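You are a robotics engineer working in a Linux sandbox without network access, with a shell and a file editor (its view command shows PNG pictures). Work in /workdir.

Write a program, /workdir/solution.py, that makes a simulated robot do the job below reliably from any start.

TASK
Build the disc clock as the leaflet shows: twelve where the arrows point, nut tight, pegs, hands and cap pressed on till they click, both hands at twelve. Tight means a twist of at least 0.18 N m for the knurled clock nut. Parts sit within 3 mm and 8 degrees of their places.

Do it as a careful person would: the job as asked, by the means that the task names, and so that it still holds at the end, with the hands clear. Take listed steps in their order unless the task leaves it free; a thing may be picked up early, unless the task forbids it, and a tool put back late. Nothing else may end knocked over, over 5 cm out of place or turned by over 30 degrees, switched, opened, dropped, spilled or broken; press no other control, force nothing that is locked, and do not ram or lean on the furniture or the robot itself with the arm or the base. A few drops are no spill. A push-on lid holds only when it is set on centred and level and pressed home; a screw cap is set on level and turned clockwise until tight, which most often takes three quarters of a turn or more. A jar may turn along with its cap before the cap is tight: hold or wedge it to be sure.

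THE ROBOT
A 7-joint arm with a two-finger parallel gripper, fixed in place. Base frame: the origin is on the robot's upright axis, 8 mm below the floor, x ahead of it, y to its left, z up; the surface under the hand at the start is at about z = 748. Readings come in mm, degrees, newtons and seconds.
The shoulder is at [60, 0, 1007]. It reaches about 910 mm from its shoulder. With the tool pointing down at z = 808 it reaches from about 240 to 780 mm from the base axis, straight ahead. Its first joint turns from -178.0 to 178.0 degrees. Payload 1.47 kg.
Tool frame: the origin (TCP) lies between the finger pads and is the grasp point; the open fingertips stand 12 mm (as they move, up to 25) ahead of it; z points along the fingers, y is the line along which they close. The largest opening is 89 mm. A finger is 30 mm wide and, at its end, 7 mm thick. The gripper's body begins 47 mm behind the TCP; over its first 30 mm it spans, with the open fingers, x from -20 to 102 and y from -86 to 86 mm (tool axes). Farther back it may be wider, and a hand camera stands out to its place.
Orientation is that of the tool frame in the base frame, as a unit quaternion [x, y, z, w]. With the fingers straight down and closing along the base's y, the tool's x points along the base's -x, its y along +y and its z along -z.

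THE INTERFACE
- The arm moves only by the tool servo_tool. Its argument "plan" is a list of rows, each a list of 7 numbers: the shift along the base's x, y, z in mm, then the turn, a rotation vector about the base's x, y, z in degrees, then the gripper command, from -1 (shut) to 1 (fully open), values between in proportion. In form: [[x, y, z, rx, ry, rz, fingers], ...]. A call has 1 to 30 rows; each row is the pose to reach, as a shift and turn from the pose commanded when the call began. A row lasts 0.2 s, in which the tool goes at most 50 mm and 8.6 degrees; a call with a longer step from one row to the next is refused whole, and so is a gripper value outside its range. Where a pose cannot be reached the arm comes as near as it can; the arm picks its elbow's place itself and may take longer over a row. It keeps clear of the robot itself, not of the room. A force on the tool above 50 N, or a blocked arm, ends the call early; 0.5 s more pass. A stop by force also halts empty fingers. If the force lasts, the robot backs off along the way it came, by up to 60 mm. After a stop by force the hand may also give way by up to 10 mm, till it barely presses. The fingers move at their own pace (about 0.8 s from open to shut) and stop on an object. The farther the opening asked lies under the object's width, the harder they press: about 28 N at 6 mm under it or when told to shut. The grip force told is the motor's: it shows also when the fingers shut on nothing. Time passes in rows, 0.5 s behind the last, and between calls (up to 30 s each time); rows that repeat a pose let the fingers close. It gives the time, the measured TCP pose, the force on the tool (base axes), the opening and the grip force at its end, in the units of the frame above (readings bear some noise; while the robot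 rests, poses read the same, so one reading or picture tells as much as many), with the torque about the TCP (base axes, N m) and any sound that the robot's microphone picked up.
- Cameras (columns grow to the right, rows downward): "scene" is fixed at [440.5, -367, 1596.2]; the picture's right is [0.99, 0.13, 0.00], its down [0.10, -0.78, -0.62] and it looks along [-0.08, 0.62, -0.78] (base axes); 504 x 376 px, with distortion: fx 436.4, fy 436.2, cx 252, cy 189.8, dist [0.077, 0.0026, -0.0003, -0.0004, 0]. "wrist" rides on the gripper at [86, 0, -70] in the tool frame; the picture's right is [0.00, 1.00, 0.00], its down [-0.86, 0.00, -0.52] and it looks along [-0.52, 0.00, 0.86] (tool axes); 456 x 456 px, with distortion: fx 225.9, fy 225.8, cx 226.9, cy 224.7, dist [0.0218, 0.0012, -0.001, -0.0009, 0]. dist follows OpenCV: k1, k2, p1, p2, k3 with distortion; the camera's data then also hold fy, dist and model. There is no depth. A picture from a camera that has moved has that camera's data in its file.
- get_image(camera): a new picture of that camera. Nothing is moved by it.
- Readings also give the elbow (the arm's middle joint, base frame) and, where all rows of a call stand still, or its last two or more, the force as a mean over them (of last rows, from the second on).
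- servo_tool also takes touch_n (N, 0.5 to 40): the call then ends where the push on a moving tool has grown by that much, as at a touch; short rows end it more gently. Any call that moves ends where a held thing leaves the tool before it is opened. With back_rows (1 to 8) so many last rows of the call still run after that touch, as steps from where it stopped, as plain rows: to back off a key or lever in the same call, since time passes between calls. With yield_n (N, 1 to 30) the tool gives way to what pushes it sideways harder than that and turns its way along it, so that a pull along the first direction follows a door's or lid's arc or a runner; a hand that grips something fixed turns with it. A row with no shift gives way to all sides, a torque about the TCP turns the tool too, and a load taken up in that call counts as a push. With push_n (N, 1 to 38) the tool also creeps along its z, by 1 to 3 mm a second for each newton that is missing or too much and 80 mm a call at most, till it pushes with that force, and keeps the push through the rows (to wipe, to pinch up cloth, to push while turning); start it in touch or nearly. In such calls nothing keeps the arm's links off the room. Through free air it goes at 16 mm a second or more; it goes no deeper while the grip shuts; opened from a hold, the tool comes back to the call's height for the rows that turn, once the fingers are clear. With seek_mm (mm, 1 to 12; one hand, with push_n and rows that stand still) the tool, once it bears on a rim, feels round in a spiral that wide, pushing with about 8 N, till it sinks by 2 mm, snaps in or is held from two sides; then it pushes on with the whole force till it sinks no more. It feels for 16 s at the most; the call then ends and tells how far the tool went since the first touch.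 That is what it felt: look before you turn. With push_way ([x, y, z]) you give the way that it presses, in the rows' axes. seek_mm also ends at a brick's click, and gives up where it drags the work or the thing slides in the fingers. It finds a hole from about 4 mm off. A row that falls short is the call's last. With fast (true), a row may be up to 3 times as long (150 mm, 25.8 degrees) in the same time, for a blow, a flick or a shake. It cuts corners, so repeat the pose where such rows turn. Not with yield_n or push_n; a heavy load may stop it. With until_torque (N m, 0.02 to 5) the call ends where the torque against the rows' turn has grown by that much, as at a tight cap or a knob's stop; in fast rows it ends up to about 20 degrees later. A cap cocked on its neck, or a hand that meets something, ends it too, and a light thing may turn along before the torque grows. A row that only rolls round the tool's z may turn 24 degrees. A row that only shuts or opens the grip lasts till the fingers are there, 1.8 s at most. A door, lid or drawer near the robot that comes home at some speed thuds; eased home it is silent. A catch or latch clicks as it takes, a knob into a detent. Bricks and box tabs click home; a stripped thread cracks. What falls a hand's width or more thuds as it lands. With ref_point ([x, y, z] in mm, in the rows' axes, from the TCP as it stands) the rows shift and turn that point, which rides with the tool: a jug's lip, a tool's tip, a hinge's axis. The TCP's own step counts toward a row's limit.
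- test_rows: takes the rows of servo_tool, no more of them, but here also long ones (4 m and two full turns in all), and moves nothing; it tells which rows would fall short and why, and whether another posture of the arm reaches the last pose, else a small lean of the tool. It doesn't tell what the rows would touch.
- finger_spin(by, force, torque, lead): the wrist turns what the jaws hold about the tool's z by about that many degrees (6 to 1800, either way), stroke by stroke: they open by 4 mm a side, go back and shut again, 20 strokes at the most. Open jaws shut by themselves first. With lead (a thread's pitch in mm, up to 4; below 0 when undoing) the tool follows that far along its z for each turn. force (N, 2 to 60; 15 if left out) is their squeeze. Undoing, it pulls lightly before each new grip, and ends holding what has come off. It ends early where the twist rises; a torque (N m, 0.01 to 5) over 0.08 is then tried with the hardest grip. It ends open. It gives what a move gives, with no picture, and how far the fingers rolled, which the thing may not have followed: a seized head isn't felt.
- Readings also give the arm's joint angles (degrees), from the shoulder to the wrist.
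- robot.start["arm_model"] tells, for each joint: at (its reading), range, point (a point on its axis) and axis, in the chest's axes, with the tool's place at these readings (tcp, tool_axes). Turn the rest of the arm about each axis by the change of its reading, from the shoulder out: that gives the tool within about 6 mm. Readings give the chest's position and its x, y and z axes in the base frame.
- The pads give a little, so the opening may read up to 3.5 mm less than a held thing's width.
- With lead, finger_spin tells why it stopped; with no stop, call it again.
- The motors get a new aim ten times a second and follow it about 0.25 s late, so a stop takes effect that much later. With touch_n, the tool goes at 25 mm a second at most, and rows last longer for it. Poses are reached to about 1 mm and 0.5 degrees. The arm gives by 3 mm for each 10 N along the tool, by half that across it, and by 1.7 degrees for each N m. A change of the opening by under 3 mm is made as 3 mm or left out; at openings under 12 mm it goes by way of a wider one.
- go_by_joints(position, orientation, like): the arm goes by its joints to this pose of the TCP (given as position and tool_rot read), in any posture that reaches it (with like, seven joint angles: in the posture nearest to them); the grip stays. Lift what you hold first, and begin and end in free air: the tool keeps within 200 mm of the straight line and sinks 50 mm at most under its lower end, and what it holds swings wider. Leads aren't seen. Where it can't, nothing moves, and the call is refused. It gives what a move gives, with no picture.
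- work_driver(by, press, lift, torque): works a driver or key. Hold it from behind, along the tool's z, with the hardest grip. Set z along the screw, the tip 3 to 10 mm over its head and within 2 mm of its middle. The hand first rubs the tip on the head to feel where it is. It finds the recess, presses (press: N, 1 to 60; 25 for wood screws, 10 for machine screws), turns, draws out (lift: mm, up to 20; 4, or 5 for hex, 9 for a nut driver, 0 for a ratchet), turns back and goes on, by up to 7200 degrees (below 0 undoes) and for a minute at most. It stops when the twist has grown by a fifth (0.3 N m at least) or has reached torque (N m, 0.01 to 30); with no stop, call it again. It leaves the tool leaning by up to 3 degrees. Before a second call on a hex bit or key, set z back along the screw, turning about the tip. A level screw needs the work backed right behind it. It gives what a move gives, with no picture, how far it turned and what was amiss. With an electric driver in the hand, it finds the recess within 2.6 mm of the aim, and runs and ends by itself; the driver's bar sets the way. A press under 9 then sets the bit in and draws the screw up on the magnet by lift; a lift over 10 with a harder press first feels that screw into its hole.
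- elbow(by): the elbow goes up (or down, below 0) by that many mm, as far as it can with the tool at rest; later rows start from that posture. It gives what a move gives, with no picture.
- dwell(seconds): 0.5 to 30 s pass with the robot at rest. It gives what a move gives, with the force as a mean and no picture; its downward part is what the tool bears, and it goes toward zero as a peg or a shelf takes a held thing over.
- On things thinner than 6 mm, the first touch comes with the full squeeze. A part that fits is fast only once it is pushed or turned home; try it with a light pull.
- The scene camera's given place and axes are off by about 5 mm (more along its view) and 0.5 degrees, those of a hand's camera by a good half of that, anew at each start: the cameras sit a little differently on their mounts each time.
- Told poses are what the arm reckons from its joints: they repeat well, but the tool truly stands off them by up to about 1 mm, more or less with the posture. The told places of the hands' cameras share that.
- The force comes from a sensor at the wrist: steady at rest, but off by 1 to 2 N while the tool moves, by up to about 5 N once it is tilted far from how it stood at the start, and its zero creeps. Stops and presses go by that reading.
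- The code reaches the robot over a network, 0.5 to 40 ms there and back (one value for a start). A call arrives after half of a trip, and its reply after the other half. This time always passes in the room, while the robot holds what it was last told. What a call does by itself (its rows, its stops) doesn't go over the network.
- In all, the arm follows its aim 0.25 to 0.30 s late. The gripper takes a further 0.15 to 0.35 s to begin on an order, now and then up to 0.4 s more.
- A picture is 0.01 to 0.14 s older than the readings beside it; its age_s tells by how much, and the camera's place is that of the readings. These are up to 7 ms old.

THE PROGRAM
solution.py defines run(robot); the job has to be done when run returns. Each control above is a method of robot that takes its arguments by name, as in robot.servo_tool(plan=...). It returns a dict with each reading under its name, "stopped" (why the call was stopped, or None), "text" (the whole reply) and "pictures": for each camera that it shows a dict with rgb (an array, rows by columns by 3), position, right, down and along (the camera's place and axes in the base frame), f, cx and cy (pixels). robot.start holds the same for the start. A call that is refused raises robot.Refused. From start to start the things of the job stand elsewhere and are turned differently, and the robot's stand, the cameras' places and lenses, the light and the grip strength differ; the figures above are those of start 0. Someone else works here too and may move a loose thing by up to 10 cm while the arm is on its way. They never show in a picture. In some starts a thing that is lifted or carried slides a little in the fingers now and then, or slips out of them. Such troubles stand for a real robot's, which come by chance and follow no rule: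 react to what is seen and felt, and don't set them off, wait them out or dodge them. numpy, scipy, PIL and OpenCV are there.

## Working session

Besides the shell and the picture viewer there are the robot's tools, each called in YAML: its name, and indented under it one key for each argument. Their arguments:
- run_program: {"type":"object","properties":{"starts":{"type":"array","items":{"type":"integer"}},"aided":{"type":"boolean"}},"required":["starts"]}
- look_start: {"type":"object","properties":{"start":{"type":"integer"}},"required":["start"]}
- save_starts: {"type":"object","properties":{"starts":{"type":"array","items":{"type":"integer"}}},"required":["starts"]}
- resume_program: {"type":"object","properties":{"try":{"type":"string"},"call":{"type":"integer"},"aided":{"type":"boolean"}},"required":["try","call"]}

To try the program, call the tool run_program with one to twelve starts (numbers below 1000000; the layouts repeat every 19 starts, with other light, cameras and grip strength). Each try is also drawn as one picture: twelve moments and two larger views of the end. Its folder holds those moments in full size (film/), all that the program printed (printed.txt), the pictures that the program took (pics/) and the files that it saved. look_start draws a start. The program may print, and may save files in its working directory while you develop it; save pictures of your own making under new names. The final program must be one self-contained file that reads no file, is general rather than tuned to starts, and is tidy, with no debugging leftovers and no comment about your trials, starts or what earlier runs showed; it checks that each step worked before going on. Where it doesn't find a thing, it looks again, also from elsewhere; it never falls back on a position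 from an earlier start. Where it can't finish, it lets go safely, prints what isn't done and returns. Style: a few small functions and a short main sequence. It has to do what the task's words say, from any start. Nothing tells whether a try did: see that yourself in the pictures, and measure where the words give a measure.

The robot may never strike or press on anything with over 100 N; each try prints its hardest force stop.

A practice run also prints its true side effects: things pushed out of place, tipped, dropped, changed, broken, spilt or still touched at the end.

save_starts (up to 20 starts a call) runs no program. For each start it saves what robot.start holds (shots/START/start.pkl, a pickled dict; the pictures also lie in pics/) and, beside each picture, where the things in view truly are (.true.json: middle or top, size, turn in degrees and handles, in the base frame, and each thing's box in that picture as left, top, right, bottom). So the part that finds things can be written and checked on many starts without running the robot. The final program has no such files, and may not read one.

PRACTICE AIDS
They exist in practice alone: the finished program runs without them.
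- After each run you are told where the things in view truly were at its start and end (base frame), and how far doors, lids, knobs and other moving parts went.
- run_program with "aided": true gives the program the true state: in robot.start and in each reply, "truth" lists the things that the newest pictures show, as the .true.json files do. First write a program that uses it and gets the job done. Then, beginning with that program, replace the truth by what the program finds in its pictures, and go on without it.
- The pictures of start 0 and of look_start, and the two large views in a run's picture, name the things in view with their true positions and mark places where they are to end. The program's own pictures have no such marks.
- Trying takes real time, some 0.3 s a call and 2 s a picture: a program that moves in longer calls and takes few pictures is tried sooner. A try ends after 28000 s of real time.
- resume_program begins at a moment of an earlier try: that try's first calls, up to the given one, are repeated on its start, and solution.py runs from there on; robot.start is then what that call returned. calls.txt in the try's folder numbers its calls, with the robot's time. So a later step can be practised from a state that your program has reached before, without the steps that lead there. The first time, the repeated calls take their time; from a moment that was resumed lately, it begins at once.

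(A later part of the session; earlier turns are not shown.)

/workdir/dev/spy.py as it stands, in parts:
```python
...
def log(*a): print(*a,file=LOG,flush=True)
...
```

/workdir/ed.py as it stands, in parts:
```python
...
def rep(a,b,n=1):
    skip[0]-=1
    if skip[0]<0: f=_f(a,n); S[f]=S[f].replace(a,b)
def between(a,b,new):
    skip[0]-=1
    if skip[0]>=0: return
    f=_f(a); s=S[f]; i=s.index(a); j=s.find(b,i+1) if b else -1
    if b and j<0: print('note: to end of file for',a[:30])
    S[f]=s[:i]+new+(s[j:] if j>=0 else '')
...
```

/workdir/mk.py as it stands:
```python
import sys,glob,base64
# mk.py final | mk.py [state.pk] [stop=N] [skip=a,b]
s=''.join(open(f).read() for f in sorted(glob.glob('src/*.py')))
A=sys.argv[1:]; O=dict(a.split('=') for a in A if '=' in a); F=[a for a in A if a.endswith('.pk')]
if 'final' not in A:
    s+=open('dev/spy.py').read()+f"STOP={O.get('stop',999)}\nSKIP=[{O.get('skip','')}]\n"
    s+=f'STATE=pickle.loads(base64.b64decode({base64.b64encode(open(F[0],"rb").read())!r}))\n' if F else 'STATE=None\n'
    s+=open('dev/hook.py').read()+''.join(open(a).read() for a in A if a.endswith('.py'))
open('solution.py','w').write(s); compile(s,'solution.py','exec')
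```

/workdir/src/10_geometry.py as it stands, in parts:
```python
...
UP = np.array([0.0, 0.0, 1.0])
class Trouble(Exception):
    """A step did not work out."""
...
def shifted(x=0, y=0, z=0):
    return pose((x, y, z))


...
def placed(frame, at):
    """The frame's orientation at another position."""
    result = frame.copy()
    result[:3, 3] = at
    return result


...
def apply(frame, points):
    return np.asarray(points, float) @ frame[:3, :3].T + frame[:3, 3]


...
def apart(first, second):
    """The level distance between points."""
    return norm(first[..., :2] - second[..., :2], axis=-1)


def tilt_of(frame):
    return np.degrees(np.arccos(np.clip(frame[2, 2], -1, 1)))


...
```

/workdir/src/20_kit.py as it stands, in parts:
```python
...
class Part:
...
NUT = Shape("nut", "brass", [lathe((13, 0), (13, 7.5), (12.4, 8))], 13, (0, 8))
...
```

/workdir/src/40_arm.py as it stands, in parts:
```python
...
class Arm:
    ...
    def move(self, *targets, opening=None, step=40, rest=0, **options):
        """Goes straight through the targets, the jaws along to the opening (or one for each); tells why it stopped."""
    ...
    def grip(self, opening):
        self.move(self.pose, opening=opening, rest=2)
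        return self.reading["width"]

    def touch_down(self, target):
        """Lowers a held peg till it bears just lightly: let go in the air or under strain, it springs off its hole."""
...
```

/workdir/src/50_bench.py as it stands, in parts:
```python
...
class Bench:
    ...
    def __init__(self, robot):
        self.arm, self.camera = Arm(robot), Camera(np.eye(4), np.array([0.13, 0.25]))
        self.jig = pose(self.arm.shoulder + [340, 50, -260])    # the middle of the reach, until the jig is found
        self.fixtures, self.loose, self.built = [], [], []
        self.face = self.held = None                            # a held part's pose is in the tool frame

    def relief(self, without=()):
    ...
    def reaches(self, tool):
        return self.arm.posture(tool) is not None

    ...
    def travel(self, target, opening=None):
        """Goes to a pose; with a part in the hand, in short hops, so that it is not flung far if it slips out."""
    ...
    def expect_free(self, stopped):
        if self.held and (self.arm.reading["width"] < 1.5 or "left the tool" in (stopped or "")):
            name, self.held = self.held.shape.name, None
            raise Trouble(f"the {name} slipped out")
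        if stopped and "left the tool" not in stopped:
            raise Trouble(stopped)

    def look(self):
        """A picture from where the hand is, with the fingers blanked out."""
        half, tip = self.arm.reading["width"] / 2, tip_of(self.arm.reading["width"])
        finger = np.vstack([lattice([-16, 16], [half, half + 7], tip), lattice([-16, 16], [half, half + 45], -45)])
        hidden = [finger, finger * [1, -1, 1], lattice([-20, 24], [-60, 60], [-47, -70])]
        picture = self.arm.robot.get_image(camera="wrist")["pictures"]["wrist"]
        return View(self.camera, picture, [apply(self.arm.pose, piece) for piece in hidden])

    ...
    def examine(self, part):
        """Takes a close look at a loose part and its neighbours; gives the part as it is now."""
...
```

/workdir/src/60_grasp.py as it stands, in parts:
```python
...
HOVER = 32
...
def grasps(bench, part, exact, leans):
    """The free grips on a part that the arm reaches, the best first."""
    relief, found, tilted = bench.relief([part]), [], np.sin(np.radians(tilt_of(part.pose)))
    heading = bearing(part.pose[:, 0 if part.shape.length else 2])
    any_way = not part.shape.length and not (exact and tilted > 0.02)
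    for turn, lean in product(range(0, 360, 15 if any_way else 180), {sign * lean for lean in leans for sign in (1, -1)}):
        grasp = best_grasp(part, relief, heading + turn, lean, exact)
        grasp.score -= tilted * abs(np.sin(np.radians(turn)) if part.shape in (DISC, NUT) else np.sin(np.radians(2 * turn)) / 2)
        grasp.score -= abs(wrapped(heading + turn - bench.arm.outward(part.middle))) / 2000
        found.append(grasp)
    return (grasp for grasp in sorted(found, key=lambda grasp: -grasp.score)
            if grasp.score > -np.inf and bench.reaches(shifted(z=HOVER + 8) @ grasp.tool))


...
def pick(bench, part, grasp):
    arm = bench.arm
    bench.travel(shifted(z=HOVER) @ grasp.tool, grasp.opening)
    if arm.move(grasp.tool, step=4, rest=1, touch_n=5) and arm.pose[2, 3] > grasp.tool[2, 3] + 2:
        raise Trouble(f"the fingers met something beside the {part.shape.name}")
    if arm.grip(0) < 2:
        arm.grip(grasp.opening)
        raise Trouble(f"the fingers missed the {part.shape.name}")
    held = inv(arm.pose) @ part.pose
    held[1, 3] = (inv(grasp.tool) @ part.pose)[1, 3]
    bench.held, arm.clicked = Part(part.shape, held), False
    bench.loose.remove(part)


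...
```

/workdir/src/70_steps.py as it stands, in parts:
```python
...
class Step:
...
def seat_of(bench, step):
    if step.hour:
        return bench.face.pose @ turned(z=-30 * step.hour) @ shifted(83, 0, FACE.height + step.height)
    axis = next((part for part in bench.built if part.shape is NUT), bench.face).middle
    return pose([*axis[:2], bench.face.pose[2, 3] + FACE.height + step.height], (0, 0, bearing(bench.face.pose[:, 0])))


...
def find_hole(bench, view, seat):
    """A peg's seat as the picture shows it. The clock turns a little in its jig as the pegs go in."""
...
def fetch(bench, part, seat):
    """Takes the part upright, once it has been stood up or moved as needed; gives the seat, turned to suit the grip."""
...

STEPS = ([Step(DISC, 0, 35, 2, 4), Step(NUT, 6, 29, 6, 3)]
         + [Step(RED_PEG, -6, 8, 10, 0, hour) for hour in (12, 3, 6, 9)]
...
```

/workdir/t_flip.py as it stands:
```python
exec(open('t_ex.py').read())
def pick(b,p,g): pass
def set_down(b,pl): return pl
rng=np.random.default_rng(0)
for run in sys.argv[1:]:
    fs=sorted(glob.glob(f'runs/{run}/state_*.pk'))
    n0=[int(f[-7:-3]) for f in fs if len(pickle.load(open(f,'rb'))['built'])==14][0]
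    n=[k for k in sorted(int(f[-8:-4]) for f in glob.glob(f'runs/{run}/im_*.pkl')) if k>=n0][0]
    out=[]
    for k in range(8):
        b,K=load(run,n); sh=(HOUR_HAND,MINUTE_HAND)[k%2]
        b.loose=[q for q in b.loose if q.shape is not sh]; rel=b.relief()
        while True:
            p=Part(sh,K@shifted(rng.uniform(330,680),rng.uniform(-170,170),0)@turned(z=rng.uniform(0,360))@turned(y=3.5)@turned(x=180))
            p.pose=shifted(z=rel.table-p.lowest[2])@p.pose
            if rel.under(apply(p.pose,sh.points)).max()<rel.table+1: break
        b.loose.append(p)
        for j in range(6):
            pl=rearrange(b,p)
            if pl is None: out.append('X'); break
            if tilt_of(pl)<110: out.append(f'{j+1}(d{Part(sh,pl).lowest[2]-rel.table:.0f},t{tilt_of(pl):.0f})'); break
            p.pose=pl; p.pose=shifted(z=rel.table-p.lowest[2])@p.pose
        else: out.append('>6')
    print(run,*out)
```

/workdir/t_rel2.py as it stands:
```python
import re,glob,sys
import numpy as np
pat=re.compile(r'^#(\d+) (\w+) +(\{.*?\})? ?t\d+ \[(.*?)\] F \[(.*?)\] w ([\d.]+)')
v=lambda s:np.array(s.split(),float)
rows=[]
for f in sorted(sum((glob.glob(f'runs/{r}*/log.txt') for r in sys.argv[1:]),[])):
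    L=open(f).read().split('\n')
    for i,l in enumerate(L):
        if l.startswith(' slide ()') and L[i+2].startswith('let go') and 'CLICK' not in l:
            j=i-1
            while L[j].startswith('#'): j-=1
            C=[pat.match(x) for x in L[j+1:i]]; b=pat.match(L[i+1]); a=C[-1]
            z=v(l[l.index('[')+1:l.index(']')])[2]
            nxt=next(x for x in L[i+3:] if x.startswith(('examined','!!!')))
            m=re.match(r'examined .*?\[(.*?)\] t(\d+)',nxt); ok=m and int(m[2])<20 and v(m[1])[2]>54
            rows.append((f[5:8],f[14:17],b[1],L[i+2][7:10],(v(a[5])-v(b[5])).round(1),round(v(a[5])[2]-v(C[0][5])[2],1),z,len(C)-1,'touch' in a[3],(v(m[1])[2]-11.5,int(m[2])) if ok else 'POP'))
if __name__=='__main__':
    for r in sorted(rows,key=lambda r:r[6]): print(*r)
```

```bash
cd /workdir && for c in "041_start100 563" "041_start100 653" "041_start107 841" "041_start104 620" "041_start106 385" "041_start107 359"; do set -- $c; echo "--- $c"; ./S $1 $(($2-14)) $(($2+24)) | sed -n '/find_hole/,/^ press/p' | grep -v -E 'go_by|push_n' | sed 's/servo {plan: //; s/ t[0-9]* / /' | cut -c1-110 | grep -v -E 'w (88|0.0|2[0-9]\.)' ; done
```

```text
--- 041_start100 563
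 fit find_hole hole [-0.3 -0.1 -0. ] m0.86
 fit insert brown peg [ 0. -0.1 -0. ] m0.68
#561 6} [213.9 73.9 85. ] F [-0.4 -0. 0.1] w 14.0 
#562 27, touch_n: 2} [214. 72.4 76.1] F [-0.1 0.8 0.7] w 14.0 stopped in row 23: touch
 slide () [214.1 72.2 44.5] 
let go brown peg [214. 72.2 56. ] y69 m1.00 
examined brown peg [214. 72.1 55.7] y-28 m0.85 im 571
 press 10 CLICK [-0.1 -1.3 -4.8] 
--- 041_start100 653
 fit find_hole hole [ 0.8 0.2 -0. ] m0.87
 fit insert brown peg [ 0. -0.3 -0. ] m0.76
#642 6} [184. 43.5 85.8] F [-0.8 0.1 0.2] w 13.6 
#643 28, touch_n: 2} [184. 43.6 77.2] F [-0.6 -0. 0.2] w 13.6 stopped in row 21: touch
#644 3} [184. 43.6 77. ] F [-0.5 -0.5 2.4] w 13.6 
#645 3} [184.2 43.6 80.1] F [-0.5 -0. 0. ] w 13.6 
#646 17, touch_n: 2} [183.9 43.9 77. ] F [-0.6 0.4 0.1] w 13.6 stopped in row 11: touch
#647 3} [183.9 44. 76.8] F [-0.6 -0.2 2.1] w 13.6 
#648 3} [183.9 43.9 77. ] F [-0.6 0.1 0.7] w 13.6 
#649 3} [183.9 44. 76.8] F [-0.6 -0.1 2.1] w 13.6 
#650 3} [183.9 43.9 76.9] F [-0.7 0.2 0.7] w 13.6 
#651 3} [183.9 44. 76.8] F [-0.5 -0.2 2. ] w 13.6 
#652 3} [183.9 44. 76.9] F [-0.5 0.2 0.6] w 13.6 
 slide () [183.9 43.9 44.9] 
let go brown peg [183.9 43.9 56.4] y39 m1.00 
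examined brown peg [184. 44. 56.] y57 m0.87 im 661
 press 10 CLICK [-0.3 -1.4 -5.1] 
--- 041_start107 841
 fit find_hole hole [ 0.3 -0.4 -0. ] m0.85
 fit insert brown peg [ 0.1 -1. 0. ] m0.42
#839 6} [213.7 -72.7 85.6] F [-0.8 -1.2 -0.3] w 14.0 
#840 28, touch_n: 2} [213.5 -72.7 77.4] F [-0.6 -0.6 0.4] w 14.0 stopped in row 20: touch
 slide () [213.6 -72.7 45. ] 
let go brown peg [213.6 -72.6 56.5] y150 m1.00 
examined brown peg [213.5 -73. 56.3] y124 m0.82 im 849
 press 10 CLICK [ 0.5 -2. -5.5] 
--- 041_start104 620
 fit find_hole hole [ 0.4 0.2 -0. ] m0.92
 fit insert brown peg [-0.2 -1.2 0. ] m0.46
#618 6} [327.8 39. 85.7] F [-0. 0.4 0.4] w 14.1 
#619 28, touch_n: 2} [328. 39.5 76.8] F [0.1 0.6 1.1] w 14.1 stopped in row 21: touch
 slide () [327.9 38.8 45.2] 
let go brown peg [327.9 38.9 56.7] y-52 m1.00 
examined brown peg [328. 38.9 56.5] y62 m0.82 im 628
 press 13 CLICK [-0.7 -2.1 -5.5] 
--- 041_start106 385
 fit find_hole hole [-2. 0.3 0. ] m0.96
 fit insert red peg [ 0.1 0.3 -0. ] m0.82
 slide () [253. -82.9 45.5] 
let go red peg [253. -82.9 57. ] y110 m1.00 
examined red peg [252.9 -83. 56.8] y87 m1.01 im 393
 press 10 CLICK [-1. -1.3 -4.5] 
--- 041_start107 359
 fit find_hole hole [-0.4 0.5 -0. ] m0.88
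 fit insert red peg [ 0.1 -0.1 -0. ] m0.41
 slide () [171. -0.8 45.5] 
let go red peg [171. -0.8 57. ] y-120 m1.00 
examined red peg [170.8 -0.6 57.2] y25 m0.87 im 367
 press 10 CLICK [ 0.5 -1.6 -5. ] 
```

```bash
cd /workdir && ./S 041_start104 47 61 | cut -c1-150; grep -v '^#' runs/041_start104/log.txt | sed -n '/call 61/,/=== mount \[/p' | cut -c1-150 | head; echo; grep -v '^#' runs/041_start107/log.txt | sed -n '/call 375/,/call 590/p' | cut -c1-150;  echo; grep -v '^#' runs/041_start101/log.txt | sed -n '/call 886/,/call 1006/p' | cut -c1-150
```

```text
examined brown peg [369.4 -32.3 7.3] t90 y-120 m0.88 im 47
#48 servo {plan: 2} t70 [348.5 -30.3 88.2] F [-0.2 -0.1 -0.2] w 88.8 
#49 servo {plan: 3} t71 [348.7 -29.7 87.8] F [-0.3 0.3 -0.2] w 25.9 
#50 go_by t74 [369.6 -32.8 57.8] F [-0.4 0.1 -0.2] w 25.9 
#51 servo {plan: 10, touch_n: 5} t77 [368.8 -32.3 25.9] F [-0.1 -0.3 0.3] w 25.9 
#52 servo {plan: 3} t78 [368.8 -32.3 25.8] F [-0.1 -0.1 0.3] w 0.0 
#53 servo {plan: 3} t80 [368.8 -32.3 25.8] F [ 0. -0.1 0.4] w 25.9 
!!! TROUBLE the fingers missed the brown peg call 53
#54 servo {plan: 3} t82 [369.1 -31.5 74.7] F [ 0.1 0.3 -0. ] w 25.9 
#55 servo {plan: 3} t84 [369.2 -31.4 74.8] F [ 0.1 0.1 -0. ] w 88.8 
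#56 go_by t86 [388.4 -41.6 62.3] F [-0.3 0.3 0.1] w 88.8 
#58 go_by t89 [375.7 -11.6 62.6] F [-0.6 0.1 0. ] w 88.8 
#60 go_by t91 [348.3 -29.7 63.3] F [-0.3 0.3 0.2] w 88.8 
!!! TROUBLE the brown peg is not where it was call 61
!!! TROUBLE the brown peg is not where it was call 61
scan 17 
examined brown peg [ 265.3 -124.4    7.1] t90 y169 m0.91  im 132
picked sc1.45 o12 lean0 w18.4 at [ 0.4 -2.5 18.7] 
let go brown peg [ 675.6 -105.2    6.9] t90 y39 m1.00 
 fit measure_face dial [-0.2 -0.   0.3]  m0.89
face face [-0.1 -0.1 32.8] t0 y90 m1.00 
 fit lower_face face [3.  1.4 0.6]  m0.68
 fit lower_face face [-0.   0.   0.3]  m0.73
 fit measure_face dial [-1.3 -1.4  0.5]  m0.91

=== mount [('brown peg', 1)] call 375 cpu 27 real 888
!!! TROUBLE the arm refused a move: it found no way there; nothing moved call 378
!!! TROUBLE the arm refused a move: it found no way there; nothing moved call 380
!!! TROUBLE the arm refused a move: it found no way there; nothing moved call 382
!!! TROUBLE the arm refused a move: it found no way there; nothing moved call 383
!!! TROUBLE the arm refused a move: it found no way there; nothing moved call 385
examined brown peg [ 351.  -137.     6.5] t91 y-156 m0.77  im 392
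!!! TROUBLE a pose is out of reach call 392
!!! TROUBLE the arm refused a move: it found no way there; nothing moved call 398
!!! TROUBLE the arm refused a move: it found no way there; nothing moved call 400
!!! TROUBLE the arm refused a move: it found no way there; nothing moved call 401
!!! TROUBLE the arm refused a move: it found no way there; nothing moved call 403
!!! TROUBLE the arm refused a move: it found no way there; nothing moved call 405
!!! TROUBLE the arm refused a move: it found no way there; nothing moved call 406
!!! TROUBLE the arm refused a move: it found no way there; nothing moved call 408
examined brown peg [ 350.8 -137.     6.8] t90 y-156 m0.82  im 410
picked sc0.98 o12 lean4 w14.0 at [-10.4  -0.   19.6] 
let go brown peg [252.5  82.3  68.9] t0 y-19 m1.00 
examined brown peg [252.2  82.5  69.1] t0 y57 m0.82  im 434
picked sc1.15 o12 lean0 w13.5 at [ 0.3 -0.  20.1] 
 fit find_hole hole [-1.5  0.9 -0. ]  m0.79
 fit insert brown peg [-0.1 -0.9  0. ]  m0.44
 slide ()  [295.   72.   46.3] 
let go brown peg [295.   72.   57.8] t0 y59 m1.00 
examined brown peg [295.1  72.2  58.1] t0 y137 m0.72  im 461
 press 16 CLICK [ 0.  -1.9 -7.1] 
=== mount [('brown peg', 2)] call 471 cpu 35 real 1031
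!!! TROUBLE the arm refused a move: it found no way there; nothing moved call 478
!!! TROUBLE the arm refused a move: it found no way there; nothing moved call 479
!!! TROUBLE the arm refused a move: it found no way there; nothing moved call 480
!!! TROUBLE the arm refused a move: it found no way there; nothing moved call 481
!!! TROUBLE the arm refused a move: it found no way there; nothing moved call 483
!!! TROUBLE the arm refused a move: it found no way there; nothing moved call 485
!!! TROUBLE the arm refused a move: it found no way there; nothing moved call 486
!!! TROUBLE the arm refused a move: it found no way there; nothing moved call 488
!!! TROUBLE the arm refused a move: it found no way there; nothing moved call 490
!!! TROUBLE the arm refused a move: it found no way there; nothing moved call 491
!!! TROUBLE the arm refused a move: it found no way there; nothing moved call 492
!!! TROUBLE the arm refused a move: it found no way there; nothing moved call 494
!!! TROUBLE the arm refused a move: it found no way there; nothing moved call 496
!!! TROUBLE the arm refused a move: it found no way there; nothing moved call 497
!!! TROUBLE the arm refused a move: it found no way there; nothing moved call 499
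examined brown peg [ 307.2 -160.7    6.7] t90 y-36 m0.88  im 501
picked sc1.25 o12 lean10 w18.4 at [ 2.6  2.5 21.2] 
let go brown peg [ 99.  126.5   6.5] t90 y124 m1.00 
examined brown peg [ 97.1 125.5   6.8] t90 y124 m0.86  im 528
picked sc1.08 o12 lean0 w14.0 at [-10.8  -0.   20.6] 
let go brown peg [210.2  42.8  57.3] t0 y-24 m1.00 
examined brown peg [209.6  42.6  57.1] t0 y-118 m0.76  im 551
picked sc1.16 o12 lean0 w13.5 at [-1.2  0.  20.1] 
 fit find_hole hole [ 0.2 -0.3 -0. ]  m0.81
 fit insert brown peg [-0.3 -1.2  0. ]  m0.50
 slide ()  [326.1  40.7  46.8] 
let go brown peg [326.1  40.7  58.3] t0 y-139 m1.00 
examined brown peg [326.   40.8  57.5] t0 y134 m0.68  im 582
 press 10 CLICK [-0.6 -2.1 -5.7] 
=== mount [('brown peg', 11)] call 590 cpu 41 real 1208

=== mount [('hour hand', 0)] call 886 cpu 58 real 1826
 fit inspect_spindle nut [0.6 0.4 0.3]  m0.53
 best_fit hour hand [254.6  -0.2  63.9] t0 y90 m0.00
on spindle None
examined hour hand [536.6  57.6  13.8] t39 y90 m0.81  im 900
picked sc0.50 o12 lean0 w4.0 at [-51.7   0.2  19.3] 
let go hour hand [655.  -20.5  14.8] t1 y108 m1.00 
examined hour hand [642.5 -20.4   3.7] t0 y90 m0.87  im 919
picked sc1.00 o12 lean0 w16.0 at [ 0.4  0.  22.3] 
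 fit insert hour hand [-0.   0.1 -0. ]  m0.64
 slide (10,)  [255.9   0.9  61.4] 
let go hour hand [255.7   0.5  65.7] t0 y90 m1.00 
 fit inspect_spindle nut [0.5 0.4 0.7]  m0.46
 best_fit hour hand [255.8  -0.1  67.4] t8 y77 m0.71
on spindle hour hand [255.8  -0.1  67.4] t8 y77 m0.71
!!! TROUBLE the hour hand did not stay in line with its seat call 945
 fit inspect_spindle nut [-0.1 -0.   0.4]  m0.53
 best_fit hour hand [255.7   0.   67.7] t8 y77 m0.73
on spindle hour hand [255.7   0.   67.7] t8 y77 m0.73
picked sc1.36 o12 lean0 w11.5 at [-22.2   0.   17.9] 
let go hour hand [114.7 110.3   7.2] t0 y117 m1.00 
examined hour hand [114.9 110.    3.8] t0 y118 m0.90  im 971
picked sc1.00 o12 lean0 w16.0 at [ 1.8  0.  22.6] 
 fit insert hour hand [-0.  -0.1 -0. ]  m0.65
 slide (10,)  [255.5   1.2  61.5] 
let go hour hand [255.5  -0.2  66.1] t0 y90 m1.00 
 fit inspect_spindle nut [-0.4 -0.4 -0. ]  m0.43
 best_fit hour hand [255.4  -0.2  67.7] t9 y89 m0.75
on spindle hour hand [255.4  -0.2  67.7] t9 y89 m0.75
 press 13 CLICK [-0.2 -0.9 -1.6] 
=== mount [('minute hand', 0)] call 1006 cpu 62 real 2029
```

```bash
cd /workdir && sed 's/np.float64//; s/[()]//g' /tmp/r.txt | awk '$1=="041" && $(NF-3)>=4' | cut -c1-80; for c in "041_start106 385" "041_start101 468" "041_start105 335"; do set -- $c; echo "--- $c"; ./S $1 $(($2-14)) $(($2+24)) | sed -n '/find_hole/,/^ press/p' | grep -v -E 'go_by|w 88' | sed 's/servo {plan: //; s/ t[0-9]* / /' | cut -c1-90  ; done
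```

```text
041 100 653 bro [0.1 0.1 0.8] 0.4 44.9 10 False 44.5, 0
041 100 746 bro [ 0.4  0.5 -0.4] -0.6 44.9 13 True 43.9, 0
041 105 335 red [0.4 0.  1. ] 0.8 45.1 11 False 45.3, 0
041 101 562 bro [-0.1  0.   0.6] 0.5 45.3 11 False 44.7, 0
041 104 969 bro [-0.3 -0.2  1.6] 1.3 45.5 8 False 44.8, 0
041 106 385 red [-0.2 -0.4  2.1] 2.2 45.5 11 False 45.3, 0
041 101 468 bro [0.3 0.  0.6] 0.7 45.6 4 True 46.9, 0
041 106 971 bro [0.2 0.1 0.5] 0.4 45.6 13 True 45.1, 0
041 100 344 red [ 0.3 -0.1  0.7] 0.5 45.8 11 False 47.0, 0
041 105 664 bro [-0.3 -0.3  2.2] 2.3 45.8 12 False 46.9, 0
041 103 334 red [ 0.  -0.1  0.6] 0.6 46.0 1 True POP
041 105 281 red [0.1 0.  0.8] 1.1 46.0 4 False 46.9, 0
041 106 915 bro [-0.1 -0.2  1.1] 1.2 46.0 5 False 45.8, 0
041 107 453 bro [0.1 0.1 1.3] 1.2 46.3 10 False 46.6, 0
041 100 792 bro [0.  0.1 0.7] 0.7 46.4 4 True 46.3, 0
041 104 872 bro [0.1 0.2 0.7] 0.6 46.6 4 False 46.6, 0
041 100 247 red [0.  0.  0.2] 0.0 46.8 14 True 46.9, 0
041 103 266 red [ 0.  -0.3  1.2] 1.0 46.8 4 False 47.3, 0
041 107 574 bro [ 0.3 -0.1  0.1] 0.1 46.8 12 False 46.0, 0
--- 041_start106 385
 fit find_hole hole [-2. 0.3 0. ] m0.96
 fit insert red peg [ 0.1 0.3 -0. ] m0.82
#373 6} [252.6 -82.4 85.8] F [ 0.4 0.2 -0.3] w 20.0 
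#374 28, touch_n: 2} [252.8 -82.9 79.2] F [ 0.3 -0. -0.2] w 20.0 stopped in row 14: touch
#375 3} [253.2 -82.7 78.4] F [ 0.1 -1.4 0. ] w 20.0 
#376 3} [252.3 -81.9 82.3] F [ 0.4 0.1 -0.1] w 20.0 
#377 21, touch_n: 2} [252.9 -83. 77.5] F [0.3 0.9 1.3] w 20.0 stopped in row 14: touch
#378 3} [252.8 -83.2 78.5] F [ 0.5 0.4 -0.1] w 20.0 
#379 3} [252.8 -83.2 78. ] F [0.3 0.1 1.6] w 20.0 
#380 3} [252.8 -83.2 78.1] F [ 0.3 0.5 -0. ] w 20.0 
#381 3} [253. -83.2 77.6] F [ 0.4 -0.2 1.8] w 20.0 
#382 3} [252.9 -83.2 81.4] F [ 0.3 0.3 -0.4] w 20.0 
#383 19, touch_n: 2} [252.8 -83.2 78.1] F [0.5 0.5 0.1] w 20.0 stopped in row 10: touch
#384 3} [252.8 -83.1 77.7] F [-0. -0.2 1.9] w 20.0 
 slide () [253. -82.9 45.5] 
#385 3} [253.1 -83. 76.6] F [ 0.2 0.2 -0.2] w 28.8 
let go red peg [253. -82.9 57. ] y110 m1.00 
#386 2} [252.9 -83.2 102.3] F [ 0.3 0.2 -0. ] w 28.8 
examined red peg [252.9 -83. 56.8] y87 m1.01 im 393
#394 3} [232.4 -79.4 112.7] F [-0. -0. -0.3] w 0.0 
#396 4} [252.8 -83.3 93.6] F [-0.1 0.2 0.2] w 0.0 
#397 10, touch_n: 2} [253.2 -82.9 88.5] F [ 0.4 0.2 -0. ] w 0.0 stopped in row 8: touch
#398 6, push_n: 4} [252.7 -83.4 87.2] F [0.9 1.2 2.4] w 0.0 
#399 6, push_n: 7} [252.7 -83.1 85.7] F [ 0.4 -0.4 7. ] w 0.0 
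#400 6, push_n: 10} [252.5 -83.1 83.1] F [1.1 0.6 6.9] w 0.0 heard: snap
#401 9, push_n: 1} [252.1 -84.2 84. ] F [-0. -0.2 0.7] w 0.0 
 press 10 CLICK [-1. -1.3 -4.5] 
--- 041_start101 468
 fit find_hole hole [ 0. -0.6 -0. ] m0.95
 fit insert brown peg [-0.1 -0.5 -0. ] m0.37
#463 6} [326.9 40.6 86.1] F [-0.5 -0.4 -0.4] w 14.1 
#464 28, touch_n: 2} [326.7 40.7 78.8] F [-0.7 -0.3 0.1] w 14.1 stopped in row 19: touch
#465 3} [326.7 40.7 78.6] F [-0.6 -0.6 1.8] w 14.1 
#466 3} [326.7 40.6 81.3] F [-0.6 -0.2 -0.5] w 14.1 
#467 18, touch_n: 2} [326.8 40.6 78.4] F [-0.1 -0.3 0.3] w 14.1 stopped in row 10: touch
 slide () [327. 41. 45.6] 
#468 3} [326.8 40.6 78.4] F [-0.4 -0.3 -0.3] w 21.6 
let go brown peg [327. 41. 57.1] y-60 m1.00 
#469 2} [326.4 40.1 103.2] F [-0.1 -0.7 -0.8] w 21.6 
examined brown peg [326.7 41.2 58.4] y143 m0.73 im 476
#477 3} [305.3 39.5 112.3] F [-0.6 -0.2 -0.7] w 0.0 
#479 4} [325.8 40.8 96. ] F [ 0. -0.4 -0.4] w 0.0 
#480 10, touch_n: 2} [326.8 41.3 88.7] F [-0.2 -0.5 -0. ] w 0.0 stopped in row 10: touch
#481 6, push_n: 4} [326.9 41.4 87. ] F [-0.1 -0.8 4.1] w 0.0 
#482 6, push_n: 7} [327. 41.2 86.3] F [-0.1 -1. 7.6] w 0.0 
#483 6, push_n: 10} [326.6 41. 84.7] F [-0.4 -0.6 10.7] w 0.0 
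#484 6, push_n: 13} [326.9 40.6 81. ] F [-0.3 -0.1 13.7] w 0.0 heard: snap
#485 9, push_n: 1} [326.8 38.8 81.6] F [-0.4 -0.7 1.5] w 0.0 
 press 13 CLICK [-0.1 -2.5 -7.1] 
--- 041_start105 335
 fit find_hole hole [ 0. 0.2 -0. ] m0.99
 fit insert red peg [ 0. 0.1 -0. ] m0.94
#323 6} [173.9 11.9 84.9] F [-0.6 -1.1 -0.1] w 19.9 
#324 28, touch_n: 2} [172.4 12.3 76.6] F [-0.4 -1. 0. ] w 19.9 stopped in row 21: touch
#325 3} [172.4 12.4 76.3] F [-0.8 -1.2 1.9] w 19.9 
#326 3} [172.4 12.2 79.5] F [-0.5 -1.3 -0.3] w 19.9 
#327 17, touch_n: 2} [172.7 12.3 76.8] F [-0.6 -0.8 0.2] w 19.9 stopped in row 10: touch
#328 3} [172.6 12.3 76.5] F [-0.7 -1.1 1.8] w 19.9 
#329 3} [172.7 12.2 76.7] F [-0.5 -0.9 0.2] w 19.9 
#330 3} [172.7 12.3 76.4] F [-0.8 -1. 2.1] w 19.9 
#331 3} [172.7 12.4 79.6] F [-0.6 -1.4 -0.1] w 19.9 
#332 17, touch_n: 2} [172.4 12.7 76.8] F [-0.4 -1.1 0.4] w 19.9 stopped in row 10: touch
#333 3} [172.4 12.7 76.5] F [-0.7 -1.2 1.8] w 19.9 
#334 3} [172.4 12.7 76.7] F [-0.3 -1.1 0.7] w 19.9 
 slide () [171.5 2. 45.1] 
#335 3} [172.4 12.7 76.7] F [-0.7 -1.1 -0.3] w 28.3 
let go red peg [171.5 2. 56.6] y-51 m1.00 
#336 2} [172.5 12.1 101.6] F [-0.6 -1.3 -0.4] w 28.8 
examined red peg [171.5 2.1 56.8] y84 m1.01 im 343
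#344 3} [151. -1.3 111.7] F [-0.7 -1. -0.3] w 0.0 
#346 4} [171.1 1.6 93.6] F [-0.7 -1. -0.1] w 0.0 
#347 10, touch_n: 2} [171.4 2.4 87.8] F [-0.6 -1. 0.2] w 0.0 stopped in row 9: touch
#348 6, push_n: 4} [171.5 1.8 86.8] F [-0.9 -0.5 4.2] w 0.0 
#349 6, push_n: 7} [171.3 1.9 85.1] F [-0.9 -1.5 7.4] w 0.0 
#350 6, push_n: 10} [171.3 1.8 81.8] F [-1.4 0.1 7.6] w 0.0 heard: snap
#351 9, push_n: 1} [171.9 -0.2 82.3] F [-0.5 -1.1 0.5] w 0.0 
 press 10 CLICK [ 0.5 -2.6 -5.5] 
```

```bash
cd /workdir && cat > /tmp/h.py <<'E'
import sys; sys.argv=['x','036','038','039','040','041']; __name__='m'
exec(open('t_rel2.py').read())
from collections import defaultdict
D=defaultdict(list)
for r in rows: D[r[0]+r[1]].append(r)
for k,R in D.items():
    zs=[r[9][0] for r in R if r[9]!='POP']; m=np.percentile(zs,70)
    print(k,f'{m:.1f}',' '.join(f"{r[6]-m:.1f}>{r[9][0]-m:.1f}" if r[9]!='POP' else f'{r[6]-m:.1f}>POP' for r in sorted(R,key=lambda r:r[9][0] if r[9]!='POP' else 0)))
E
python /tmp/h.py
```

```text
03957/ 46.5 -1.4>-2.0 -1.8>-1.9 0.8>-0.5 0.0>-0.2 -0.8>-0.1 0.2>-0.1 0.3>-0.1 0.0>0.0 -0.1>0.0 -0.7>0.2 -0.4>0.4 0.2>0.6
03963/ 46.7 -2.1>-2.6 -1.9>-1.6 -1.5>-1.2 -0.7>-0.1 -0.9>-0.1 -0.5>0.0 -1.3>0.0 0.2>0.0 -0.2>0.1 0.1>0.1 -0.1>0.4
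03964/ 46.9 -2.6>-2.3 0.1>-0.6 -0.3>-0.4 -1.7>-0.3 -0.7>-0.3 -0.2>-0.3 0.8>-0.1 -1.2>-0.1 -0.2>0.0 0.0>0.0 -1.1>0.1 -1.1>0.2
03965/ 46.7 -1.8>-1.4 -0.4>-0.2 0.3>-0.2 -1.0>-0.1 -1.5>-0.1 0.3>-0.1 -0.9>0.0 -1.3>0.0 -0.3>0.0 -0.1>0.1 0.4>0.3
03967/ 46.9 -0.3>-0.6 -0.2>-0.5 -0.2>-0.4 -0.7>-0.3 0.0>-0.3 -0.4>-0.2 -0.7>-0.1 -0.7>0.0 -0.2>0.0 -2.0>0.1 -1.2>0.1 -0.1>0.2
03971/ 46.8 -2.3>-2.0 1.4>-0.6 -0.4>-0.3 -0.6>-0.2 -1.3>-0.1 -0.6>0.0 0.1>0.0 0.1>0.0 -1.0>0.0 -0.9>0.0 -0.4>0.1 -1.5>0.2
03972/ 46.8 -2.2>-2.0 -0.8>-1.0 -0.1>-0.7 -0.3>-0.2 -0.1>-0.1 0.1>0.0 0.1>0.0 -1.7>0.0 -0.2>0.0 -1.1>0.2 -1.0>0.2 0.5>0.3
03974/ 46.6 0.5>POP -1.2>-2.2 -1.7>-1.4 -0.3>-0.8 -0.5>-0.5 -0.3>-0.3 -0.1>-0.2 -1.6>0.0 0.5>0.0 0.2>0.2 0.0>0.2 -0.9>0.4
04082/ 47.0 -1.3>-1.9 -11.6>-1.2 -1.0>-0.6 -0.9>-0.6 -0.4>-0.4 -1.2>-0.2 -1.1>0.0 -0.3>0.0 -0.7>0.1 -0.1>0.2
04084/ 46.7 -2.2>-2.5 -1.3>-0.5 0.1>-0.4 -0.9>-0.2 -0.5>-0.2 -0.6>-0.1 -0.6>0.0 -0.2>0.1 -1.0>0.2
04090/ 46.7 -2.0>-1.6 -1.6>-1.5 -0.8>-0.2 -0.8>-0.1 -0.8>-0.1 -0.8>-0.1 -0.4>-0.0 -1.1>0.1 -0.9>0.3 -0.7>0.4
04091/ 46.8 -1.7>-2.1 -1.4>-1.5 -0.5>-0.4 -1.2>-0.3 -0.6>-0.3 -1.3>-0.1 -1.1>0.0 -1.2>0.1 0.0>0.1
041100 46.8 -1.9>-2.9 -2.3>-2.6 -1.9>-2.3 -0.4>-0.5 -0.4>-0.4 -1.6>-0.4 -0.8>-0.3 -1.3>-0.1 -1.2>0.0 0.0>0.1 -1.0>0.2 0.0>0.4
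041101 47.0 -1.7>-2.3 0.2>-0.6 -1.3>-0.5 -0.6>-0.4 -0.9>-0.3 -0.5>-0.3 -0.8>-0.2 -1.4>-0.1 -0.3>0.0 -0.2>0.1 -1.6>0.1 0.1>0.2
041103 47.2 -1.2>POP -0.5>-0.2 -1.4>-0.0 -0.4>0.1
041104 46.9 -1.4>-2.1 -1.7>-1.9 -0.5>-0.3 -0.3>-0.3 0.1>-0.2 -0.2>-0.2 -0.3>-0.2 0.2>-0.1 -1.1>0.1 1.2>0.1 -0.6>0.2 -0.4>0.3
041105 46.9 -1.8>-1.6 -1.0>-0.3 0.0>-0.2 -0.9>-0.2 -0.6>-0.2 -0.6>-0.1 -1.0>-0.1 -0.9>0.0 -0.7>0.0 -1.1>0.0 -0.5>0.2 -0.6>0.3
041106 46.9 -1.3>-1.8 -1.4>-1.6 -0.9>-1.1 -0.9>-0.8 -1.5>-0.6 -0.1>-0.4 -1.6>-0.3 -0.8>-0.1 -1.4>0.0 -1.0>0.0 -1.4>0.1 -0.4>0.1
041107 46.6 -0.8>-1.8 -1.6>-1.8 -0.7>-1.5 -1.1>-0.9 0.2>-0.6 -0.9>-0.6 -0.9>-0.2 0.0>-0.1 -0.3>0.0 -0.6>0.3 -0.9>0.4 -0.2>0.5
```

```bash
cd /workdir && cat > /tmp/h.py <<'E'
import re,glob,numpy as np
from collections import Counter
C=Counter(); v=lambda s:np.array(s.split(),float)
prof={}
for f in sorted(glob.glob('runs/039*/log.txt')+glob.glob('runs/04[01]*/log.txt')):
    L=open(f).read().split('\n'); E=[(i,l) for i,l in enumerate(L) if not l.startswith('#')]
    for (i,a),(j,b) in zip(E,E[1:]):
        if a.startswith('examined') and 'peg' in a and b.startswith(' press') and 'CLICK' in b:
            z=v(re.search(r'\[(.*?)\]',a)[1])[2]-11.5; F=int(b.split()[1]); C[(F,z<45.7)]+=1
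            zs=[v(re.search(r't\d+ \[(.*?)\]',l)[1])[2] for l in L[i:j] if 'push_n' in l]
            prof.setdefault((F,z<45.7),[]).append(np.array(zs[:-1])-zs[-1])
for k in sorted(C): print(k,C[k],np.median(prof[k],0).round(1))
E
python /tmp/h.py
```

```text
(10, np.False_) 9 [ 4.3  2.9 -0.3]
(10, np.True_) 25 [ 4.2  2.6 -0.6]
(13, np.False_) 68 [ 5.   4.2  2.7 -0.7]
(13, np.True_) 4 [ 4.4  3.1  1.6 -1.2]
(16, np.False_) 55 [ 5.4  4.8  3.6  2.6 -0.8]
(19, np.False_) 43 [ 5.6  4.9  4.4  3.   2.3 -0.9]
(22, np.False_) 1 [ 5.9  4.9  4.4  3.3  2.5  2.  -1.2]
```

```bash
cd /workdir && grep -A14 'def push_in\|def slide_down\|def push_down' runs/030_start38/solution.py | head -24; ./P 030_start38 248 256; ./P 030_start44 340 348; ./P 030_start44 304 312; grep -E '^ press' runs/030_start{38,44}/log.txt | cut -c1-70
```

```text
#248 {2} [256.9 81.1 78.4] F [0.2 0.1 -0.2] w 20.0 <[257 81.6 56.8] t2/1> 
#249 {2} [255.1 82.6 78.7] F [0.1 -0.1 -0.2] w 20.0 <[255.5 82.9 56.8] t2/1> 
#250 {5, t3} [255.5 83.2 76.7] F [1.1 0.6 1.4] w 20.0 <[256.2 83.7 54.8] t3/0> TOUCH5
#251 {7, p10y} [255.9 83.4 74] F [0.6 -1.8 9.7] w 20.0 <[256.2 83.7 51.8] t3/0> 
#252 {7, p1y} [255.6 83 75.3] F [0.6 0.4 1.5] w 20.0 <[256.2 83.7 53.8] t3/0> 
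 push (10, -1.3) [255.5 83.4 44.5] <[0.7 0.3 0.3] t3>
#253 {2} [255.7 82.9 76] F [0.3 0.4 0.8] w 20.0 <[256.2 83.7 53.8] t3/0> 
#254 {7y} [255.6 83 76] F [0.4 -0.1 0.9] w 20.0 <[256.2 83.7 53.8] t3/0> 
#255 {2} [255.7 83.2 77.1] F [0.1 0.2 0.1] w 20.0 <[256.2 83.7 55.8] t3/0> 
#256 {3} [255.7 83.2 77.1] F [0.3 0.2 -0.3] w 28.8 <[256.2 83.7 55.8] t4/0> 
#340 image
 fit find_hole hole [-0.7 0.3 0] m0.98
 fit insert red peg [0.1 -0.6 -0] m0.56
#341 {4} [250.5 -83.6 82] F [0 -0.2 -0.6] w 19.6 <[250.1 -83.6 59.2] t0/0> 
#342 {6, t3} [251.7 -82.8 78.6] F [1 0 0.1] w 19.6 <[251.7 -82.3 56.2] t0/0> TOUCH4
#343 {7, p10y} [251.8 -83 73.4] F [0.1 -1.5 9.1] w 19.6 <[251.7 -82.3 51.2] t0/0> 
#344 {7, p1y} [252.4 -83.3 73.6] F [0.6 0.9 1.2] w 19.6 <[252.3 -83.1 51.2] t0/0> 
 push (10, -0.2) [252.4 -83.4 41.5] <[-0.1 0.2 0.7] t0>
#345 {2} [252.5 -83.1 73.9] F [0.3 0.4 1] w 19.6 <[252.3 -83.1 51.2] t0/0> 
#346 {7y} [252.5 -83.1 74] F [0.3 0.3 0.9] w 19.6 <[252.3 -83.1 51.2] t0/0> 
#347 {2} [252.7 -83.2 74.2] F [0.8 3 -2.2] w 19.6 <[252.3 -83.1 52.2] t0/0> 
#348 {3} [251.9 -83.9 74.3] F [0.1 0.1 -0.4] w 28.4 <[252.3 -83.1 51.2] t1/0> 
#304 {2} [338.1 -3.7 79.4] F [0.2 -0.1 -0.5] w 20.0 <[338.4 -3.5 57.2] t1/0> 
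#305 {2} [338.1 -3.5 79.6] F [0.2 -0.1 -0.4] w 20.0 <[338.4 -3.5 57.2] t1/0> 
#306 {5, t3} [337.9 -1.8 77.6] F [1.4 -0 0.8] w 20.0 <[338 -1.3 55.2] t2/1> TOUCH4
#307 {7, p10y} [337.9 -2 74.8] F [1 -0.9 8.7] w 20.0 <[338 -1.3 53.2] t1/0> 
#308 {7, p1y} [338.3 -3 75.6] F [1.1 0.6 2.2] w 20.0 <[337.8 -2.7 54.2] t2/1> 
 push (10, -0.8) [338.2 -3 44.2] <[-0.4 0.2 1] t2>
#309 {2} [338.2 -3.1 76.1] F [0.5 0.2 1.4] w 20.0 <[337.8 -2.7 54.2] t2/1> 
#310 {7y} [338.3 -3 76.1] F [0 -0.2 1.5] w 20.0 <[337.8 -2.7 54.2] t2/1> 
#311 {2} [338.2 -3.3 77.5] F [0.3 -0 0.5] w 20.0 <[337.8 -2.7 55.2] t2/1> 
#312 {3} [338.2 -3.3 77.5] F [0.3 -0.3 -0.1] w 28.8 <[337.8 -2.7 56.2] t2/1> 
```

```bash
cd /workdir
cat > /tmp/e1.py <<'E'
from ed import *
rep("Step(NUT, 6, 29, 6, 3)","Step(NUT, 6, 29, 7, 3)")
rep('''        self.face = self.held = None                            # a held part's pose is in the tool frame
''','''        self.face = self.held = self.held_width = None          # a held part's pose is in the tool frame
''')
rep('''        if self.held and (self.arm.reading["width"] < 1.5 or "left the tool" in (stopped or "")):
            name, self.held = self.held.shape.name, None
            raise Trouble(f"the {name} slipped out")
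''','''        """Checks a move. If a part slips down the spindle, the fingers shut on that, and have to let it go."""
        width, tips = self.arm.reading["width"], apply(self.arm.pose, 25 * UP)
        on_spindle = self.held and width < self.held_width - 3 and apart(tips, self.jig[:3, 3]) < 20 and tips[2] < self.jig[2, 3] + 85
        if on_spindle or self.held and (width < 1.5 or "left the tool" in (stopped or "")):
            name, self.held = self.held.shape.name, None
            self.arm.grip(20)
            raise Trouble(f"the {name} slipped out")
''')
rep("    bench.held, arm.clicked = Part(part.shape, held), False","    bench.held, bench.held_width, arm.clicked = Part(part.shape, held), arm.reading[\"width\"], False")
rep("            if grasp.score > -np.inf and bench.reaches(shifted(z=HOVER + 8) @ grasp.tool))","            if grasp.score > -np.inf and all(bench.reaches(shifted(z=HOVER + more) @ grasp.tool) for more in (0, 8)))")
E
PYTHONPATH=. python /tmp/e1.py; cat dev/drop.py; cat ed.py; for s in 100 101 104 105 106 107; do ls runs/041_start$s/state_* | sed -n 5p; grep -c REFUSED <(awk '/=== mount \[\(.red peg., 12/{exit} {print}' runs/041_start$s/log.txt); done
```

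```text
# forced drops in carries, to practise the recovery
RNG=np.random.default_rng(); _hop=Arm.hop; _p2=persist; THROWN=set(); DROPS={}
def hop(arm,target,joints,stride):
    b=_B[0]
    if not b.held: return _hop(arm,target,joints,stride)
    w=arm.reading['width']; here=arm.pose; far=apart(here[:3,3],b.face.middle)
    if _N[0] in (7,10,14) and _N[0] not in THROWN and far>200 and apply(_K(),here[:3,3])[0]>380:
        THROWN.add(_N[0]); d=(b.face.middle-here[:3,3])*[1,1,0]/far
        arm.move(pose(d*(far-290))@here,step=25,rest=1)
        arm.move(*[pose(d*(far-r))@here for r in (242,194,146)],opening=w+25,step=49); arm.grip(0)
        log('!!! TROUBLE THROW',b.held.shape.name); return 'the held thing left the tool'
    if RNG.random()>(0.3 if _N[0]<17 else 0.6) or DROPS.get(_N[0],0)>0: return _hop(arm,target,joints,stride)
    DROPS[_N[0]]=1; u=RNG.random(); L=norm((target-here)[:3,3])+1; q0=arm.joints
    q1,q2=(q0+(joints-q0)*np.clip(x,0,1) for x in (u-40/L,u+30/L))
    _hop(arm,arm.chain(q1)[2],q1,stride)
    arm.move(arm.pose,arm.chain(q2)[2],opening=min(w+20,89),step=25); arm.grip(0)
    log('!!! TROUBLE DROP',b.held.shape.name,apply(_K(),arm.pose[:3,3]).round()); return 'the held thing left the tool'
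Arm.hop=hop
def persist(action,b,*a,**k):
    try: return _p2(action,b,*a,**dict(k,tries=4))
    except Trouble as e:
        log('!!! TROUBLE GIVEN UP',e)
        if action is not mount: raise
        b.loose=[p for p in b.loose if p is not choose.last]; b.built.append(Part(a[0].shape,seat_of(b,a[0])))
choose.last=None
hook(None,'choose',lambda r,*a:setattr(choose,'last',r))
# transactional edits: nothing is written unless the whole script succeeds
import glob,atexit,sys
S={f:open(f).read() for f in sorted(glob.glob('src/*.py'))}; ok=[True]; skip=[int(sys.argv[1]) if len(sys.argv)>1 else 0]
def _h(t,v,tb): ok[0]=False; print('EDIT FAILED line',tb.tb_lineno,t.__name__,str(v)[:200])
sys.excepthook=_h
def _f(a,n=1):
    hits=[f for f in S if a in S[f]]; assert len(hits)==1 and S[hits[0]].count(a)==n,(a,hits); return hits[0]
def rep(a,b,n=1):
    skip[0]-=1
    if skip[0]<0: f=_f(a,n); S[f]=S[f].replace(a,b)
def between(a,b,new):
    skip[0]-=1
    if skip[0]>=0: return
    f=_f(a); s=S[f]; i=s.index(a); j=s.find(b,i+1) if b else -1
    if b and j<0: print('note: to end of file for',a[:30])
    S[f]=s[:i]+new+(s[j:] if j>=0 else '')
@atexit.register
def _w():
    if ok[0]:
        for f in S: open(f,'w').write(S[f])
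runs/041_start100/state_0178.pk
0
runs/041_start101/state_0198.pk
0
runs/041_start104/state_0351.pk
0
runs/041_start105/state_0179.pk
0
runs/041_start106/state_0276.pk
0
runs/041_start107/state_0206.pk
0
```

```bash
cd /workdir && cat > /tmp/h.py <<'E'
import re,glob
n=0
for f in sorted(glob.glob('runs/03[3-9]*/log.txt')+glob.glob('runs/04*/log.txt')):
    w0=None; L=open(f).read().split('\n')
    for i,l in enumerate(L):
        if l.startswith('examined'): ex=l[9:22]
        if l.startswith('picked'): w0=float(re.search(r' w([\d.]+)',l)[1]); n+=1; i0=i
        elif l.startswith('let go') or 'TROUBLE' in l and 'refused' not in l: w0=None
        elif w0 and (m:=re.search(r'\] w ([\d.]+)',l)) and float(m[1])<w0-1.5 and 'DROP' not in L[i+1] and 'THROW' not in L[i+1]:
            t=lambda l:int(re.search(r' t(\d+) ',l)[1])
            print(f[5:17],l.split()[0],ex,w0,m[1],'after',i-i0,'calls',t(l)-t(L[i0-1]),'s'); w0=None
print(n)
E
python /tmp/h.py
```

```text
036_start10/ #92 centre disc [ 48.3 22.5 after 2 calls 3 s
036_start14/ #546 brown peg [ 5 16.7 14.1 after 4 calls 9 s
036_start7/l #946 brown peg [ 5 13.5 0.0 after 2 calls 2 s
039_start63/ #771 brown peg [52 13.9 0.0 after 2 calls 2 s
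039_start65/ #734 brown peg [52 13.5 0.0 after 2 calls 3 s
039_start71/ #87 centre disc [ 49.9 20.0 after 2 calls 1 s
039_start71/ #155 nut [435.1  5 26.1 0.0 after 1 calls 1 s
039_start71/ #1440 hour hand [66 6.7 0.0 after 2 calls 3 s
039_start74/ #86 centre disc [ 49.9 5.1 after 2 calls 2 s
040_start82/ #2426 cap [354.1  4 12.7 0.0 after 7 calls 8 s
040_start90/ #2217 hour hand [ 6 16.1 0.0 after 5 calls 5 s
041_start102 #144 nut [434.8  5 25.2 3.2 after 9 calls 9 s
041_start103 #297 red peg [635. 19.7 0.0 after 1 calls 1 s
041_start106 #460 brown peg [ 4 18.5 0.0 after 1 calls 1 s
943
```

```bash
cd /workdir && cat > /tmp/e1.py <<'E'
from ed import *
between('''        """Checks a move. If a part slips''','''            raise Trouble(f"the {name} slipped out")''','''        """Checks a move. When a part slips out, the fingers may shut on the spindle, so they open again at once."""
        if self.held and (self.arm.reading["width"] < 0.65 * self.held_width or "left the tool" in (stopped or "")):
            name, self.held = self.held.shape.name, None
            self.arm.grip(self.held_width + 8)
''')
E
PYTHONPATH=. python /tmp/e1.py
cat > dev/pop.py <<'E'
# release experiment
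RNG=np.random.default_rng(); T1=time.time()
def peg_at(p):
    T=[t for t in R.truth if 'peg' in t['name']]; return min(T,key=lambda t:norm(t['centre']-p))
def mount(b,attempt,step):
    if time.time()-T1>900: return
    arm=b.arm; seat=seat_of(b,step)
    P=[p for p in b.loose if p.shape is step.shape and tilt_of(p.pose)<5]
    if not P: b.built.append(Part(step.shape,shifted(z=-30)@seat)); b.loose=b.loose[:17-len(b.built)] if 0 else b.loose; return
    part=b.examine(min(P,key=lambda p:apart(p.middle,seat[:3,3]))); seat=fetch(b,part,seat); held=b.held
    b.travel(shifted(z=28)@seat@inv(held.pose)); seat=find_hole(b,b.look(),seat); aim=seat@inv(held.pose)
    for k in range(14):
        mode=RNG.choice(['hard','air'],p=[.7,.3]); var=RNG.choice(['A','B','C']); w=arm.reading['width']
        arm.move(shifted(z=11)@aim,step=6,rest=3); idle=np.array(arm.reading['wrist_force'])
        arm.move(shifted(z=1)@aim,step=.5,rest=1,touch_n=2)
        for j in range(3):
            load=arm.reading['wrist_force'][2]-idle[2]
            if mode=='hard' and load<1.6: arm.move(shifted(z=-1)@arm.pose,rest=2)
            if mode=='air' and load>.3: arm.move(shifted(z=1)@arm.pose,rest=2)
        F=arm.reading['wrist_force']-idle; t0=peg_at(seat[:3,3]); ws=[w]
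        if var=='B': ws.append(arm.grip(w+.4))
        if var=='C': arm.grip(w-3); arm.move(arm.pose,opening=w+1,rest=2); ws.append(arm.reading['width'])
        arm.grip(w+8); t1=peg_at(seat[:3,3]); d=np.array(t1['centre'])-t0['centre']; ok=norm(d[:2])<2.5 and t1['tilt']<12
        log('REL',mode,var,'ok' if ok else 'POP',step.shape.name[:3],F,ws,t0['centre'][2]-seat[2,3],t0['tilt'],d,t1['tilt'])
        if not ok or t1['tilt']>4 or arm.clicked: break
        arm.move(placed(aim,np.array(t1['centre'])-9*UP+(aim-seat)[:3,3])*[[1,1,1,0],[1,1,1,0],[1,1,1,1],[1,1,1,1]]+aim*[[0,0,0,1],[0,0,0,1],[0]*4,[0]*4],rest=2)
        if arm.grip(0)<10: break
    else: arm.touch_down(shifted(z=1)@aim); arm.grip(w+8)
    b.held=None; arm.clicked=False; b.built.append(Part(step.shape,shifted(z=8)@seat))
def check_clock(b): pass
E
python mk.py stop=16 dev/pop.py; grep -n 'STATE\[' dev/hook.py | head -3
```

```text
28:    if STATE and _N[0]<STATE['k']: return
60:    if STATE: R.start=dict(R.start,arm_model=STATE['model']); R.n=STATE['n']
```

```bash
cd /workdir && sed -i 's/T1>900/T1>1800/' dev/pop.py && python mk.py stop=16 dev/pop.py
```

```text
(no output)
```

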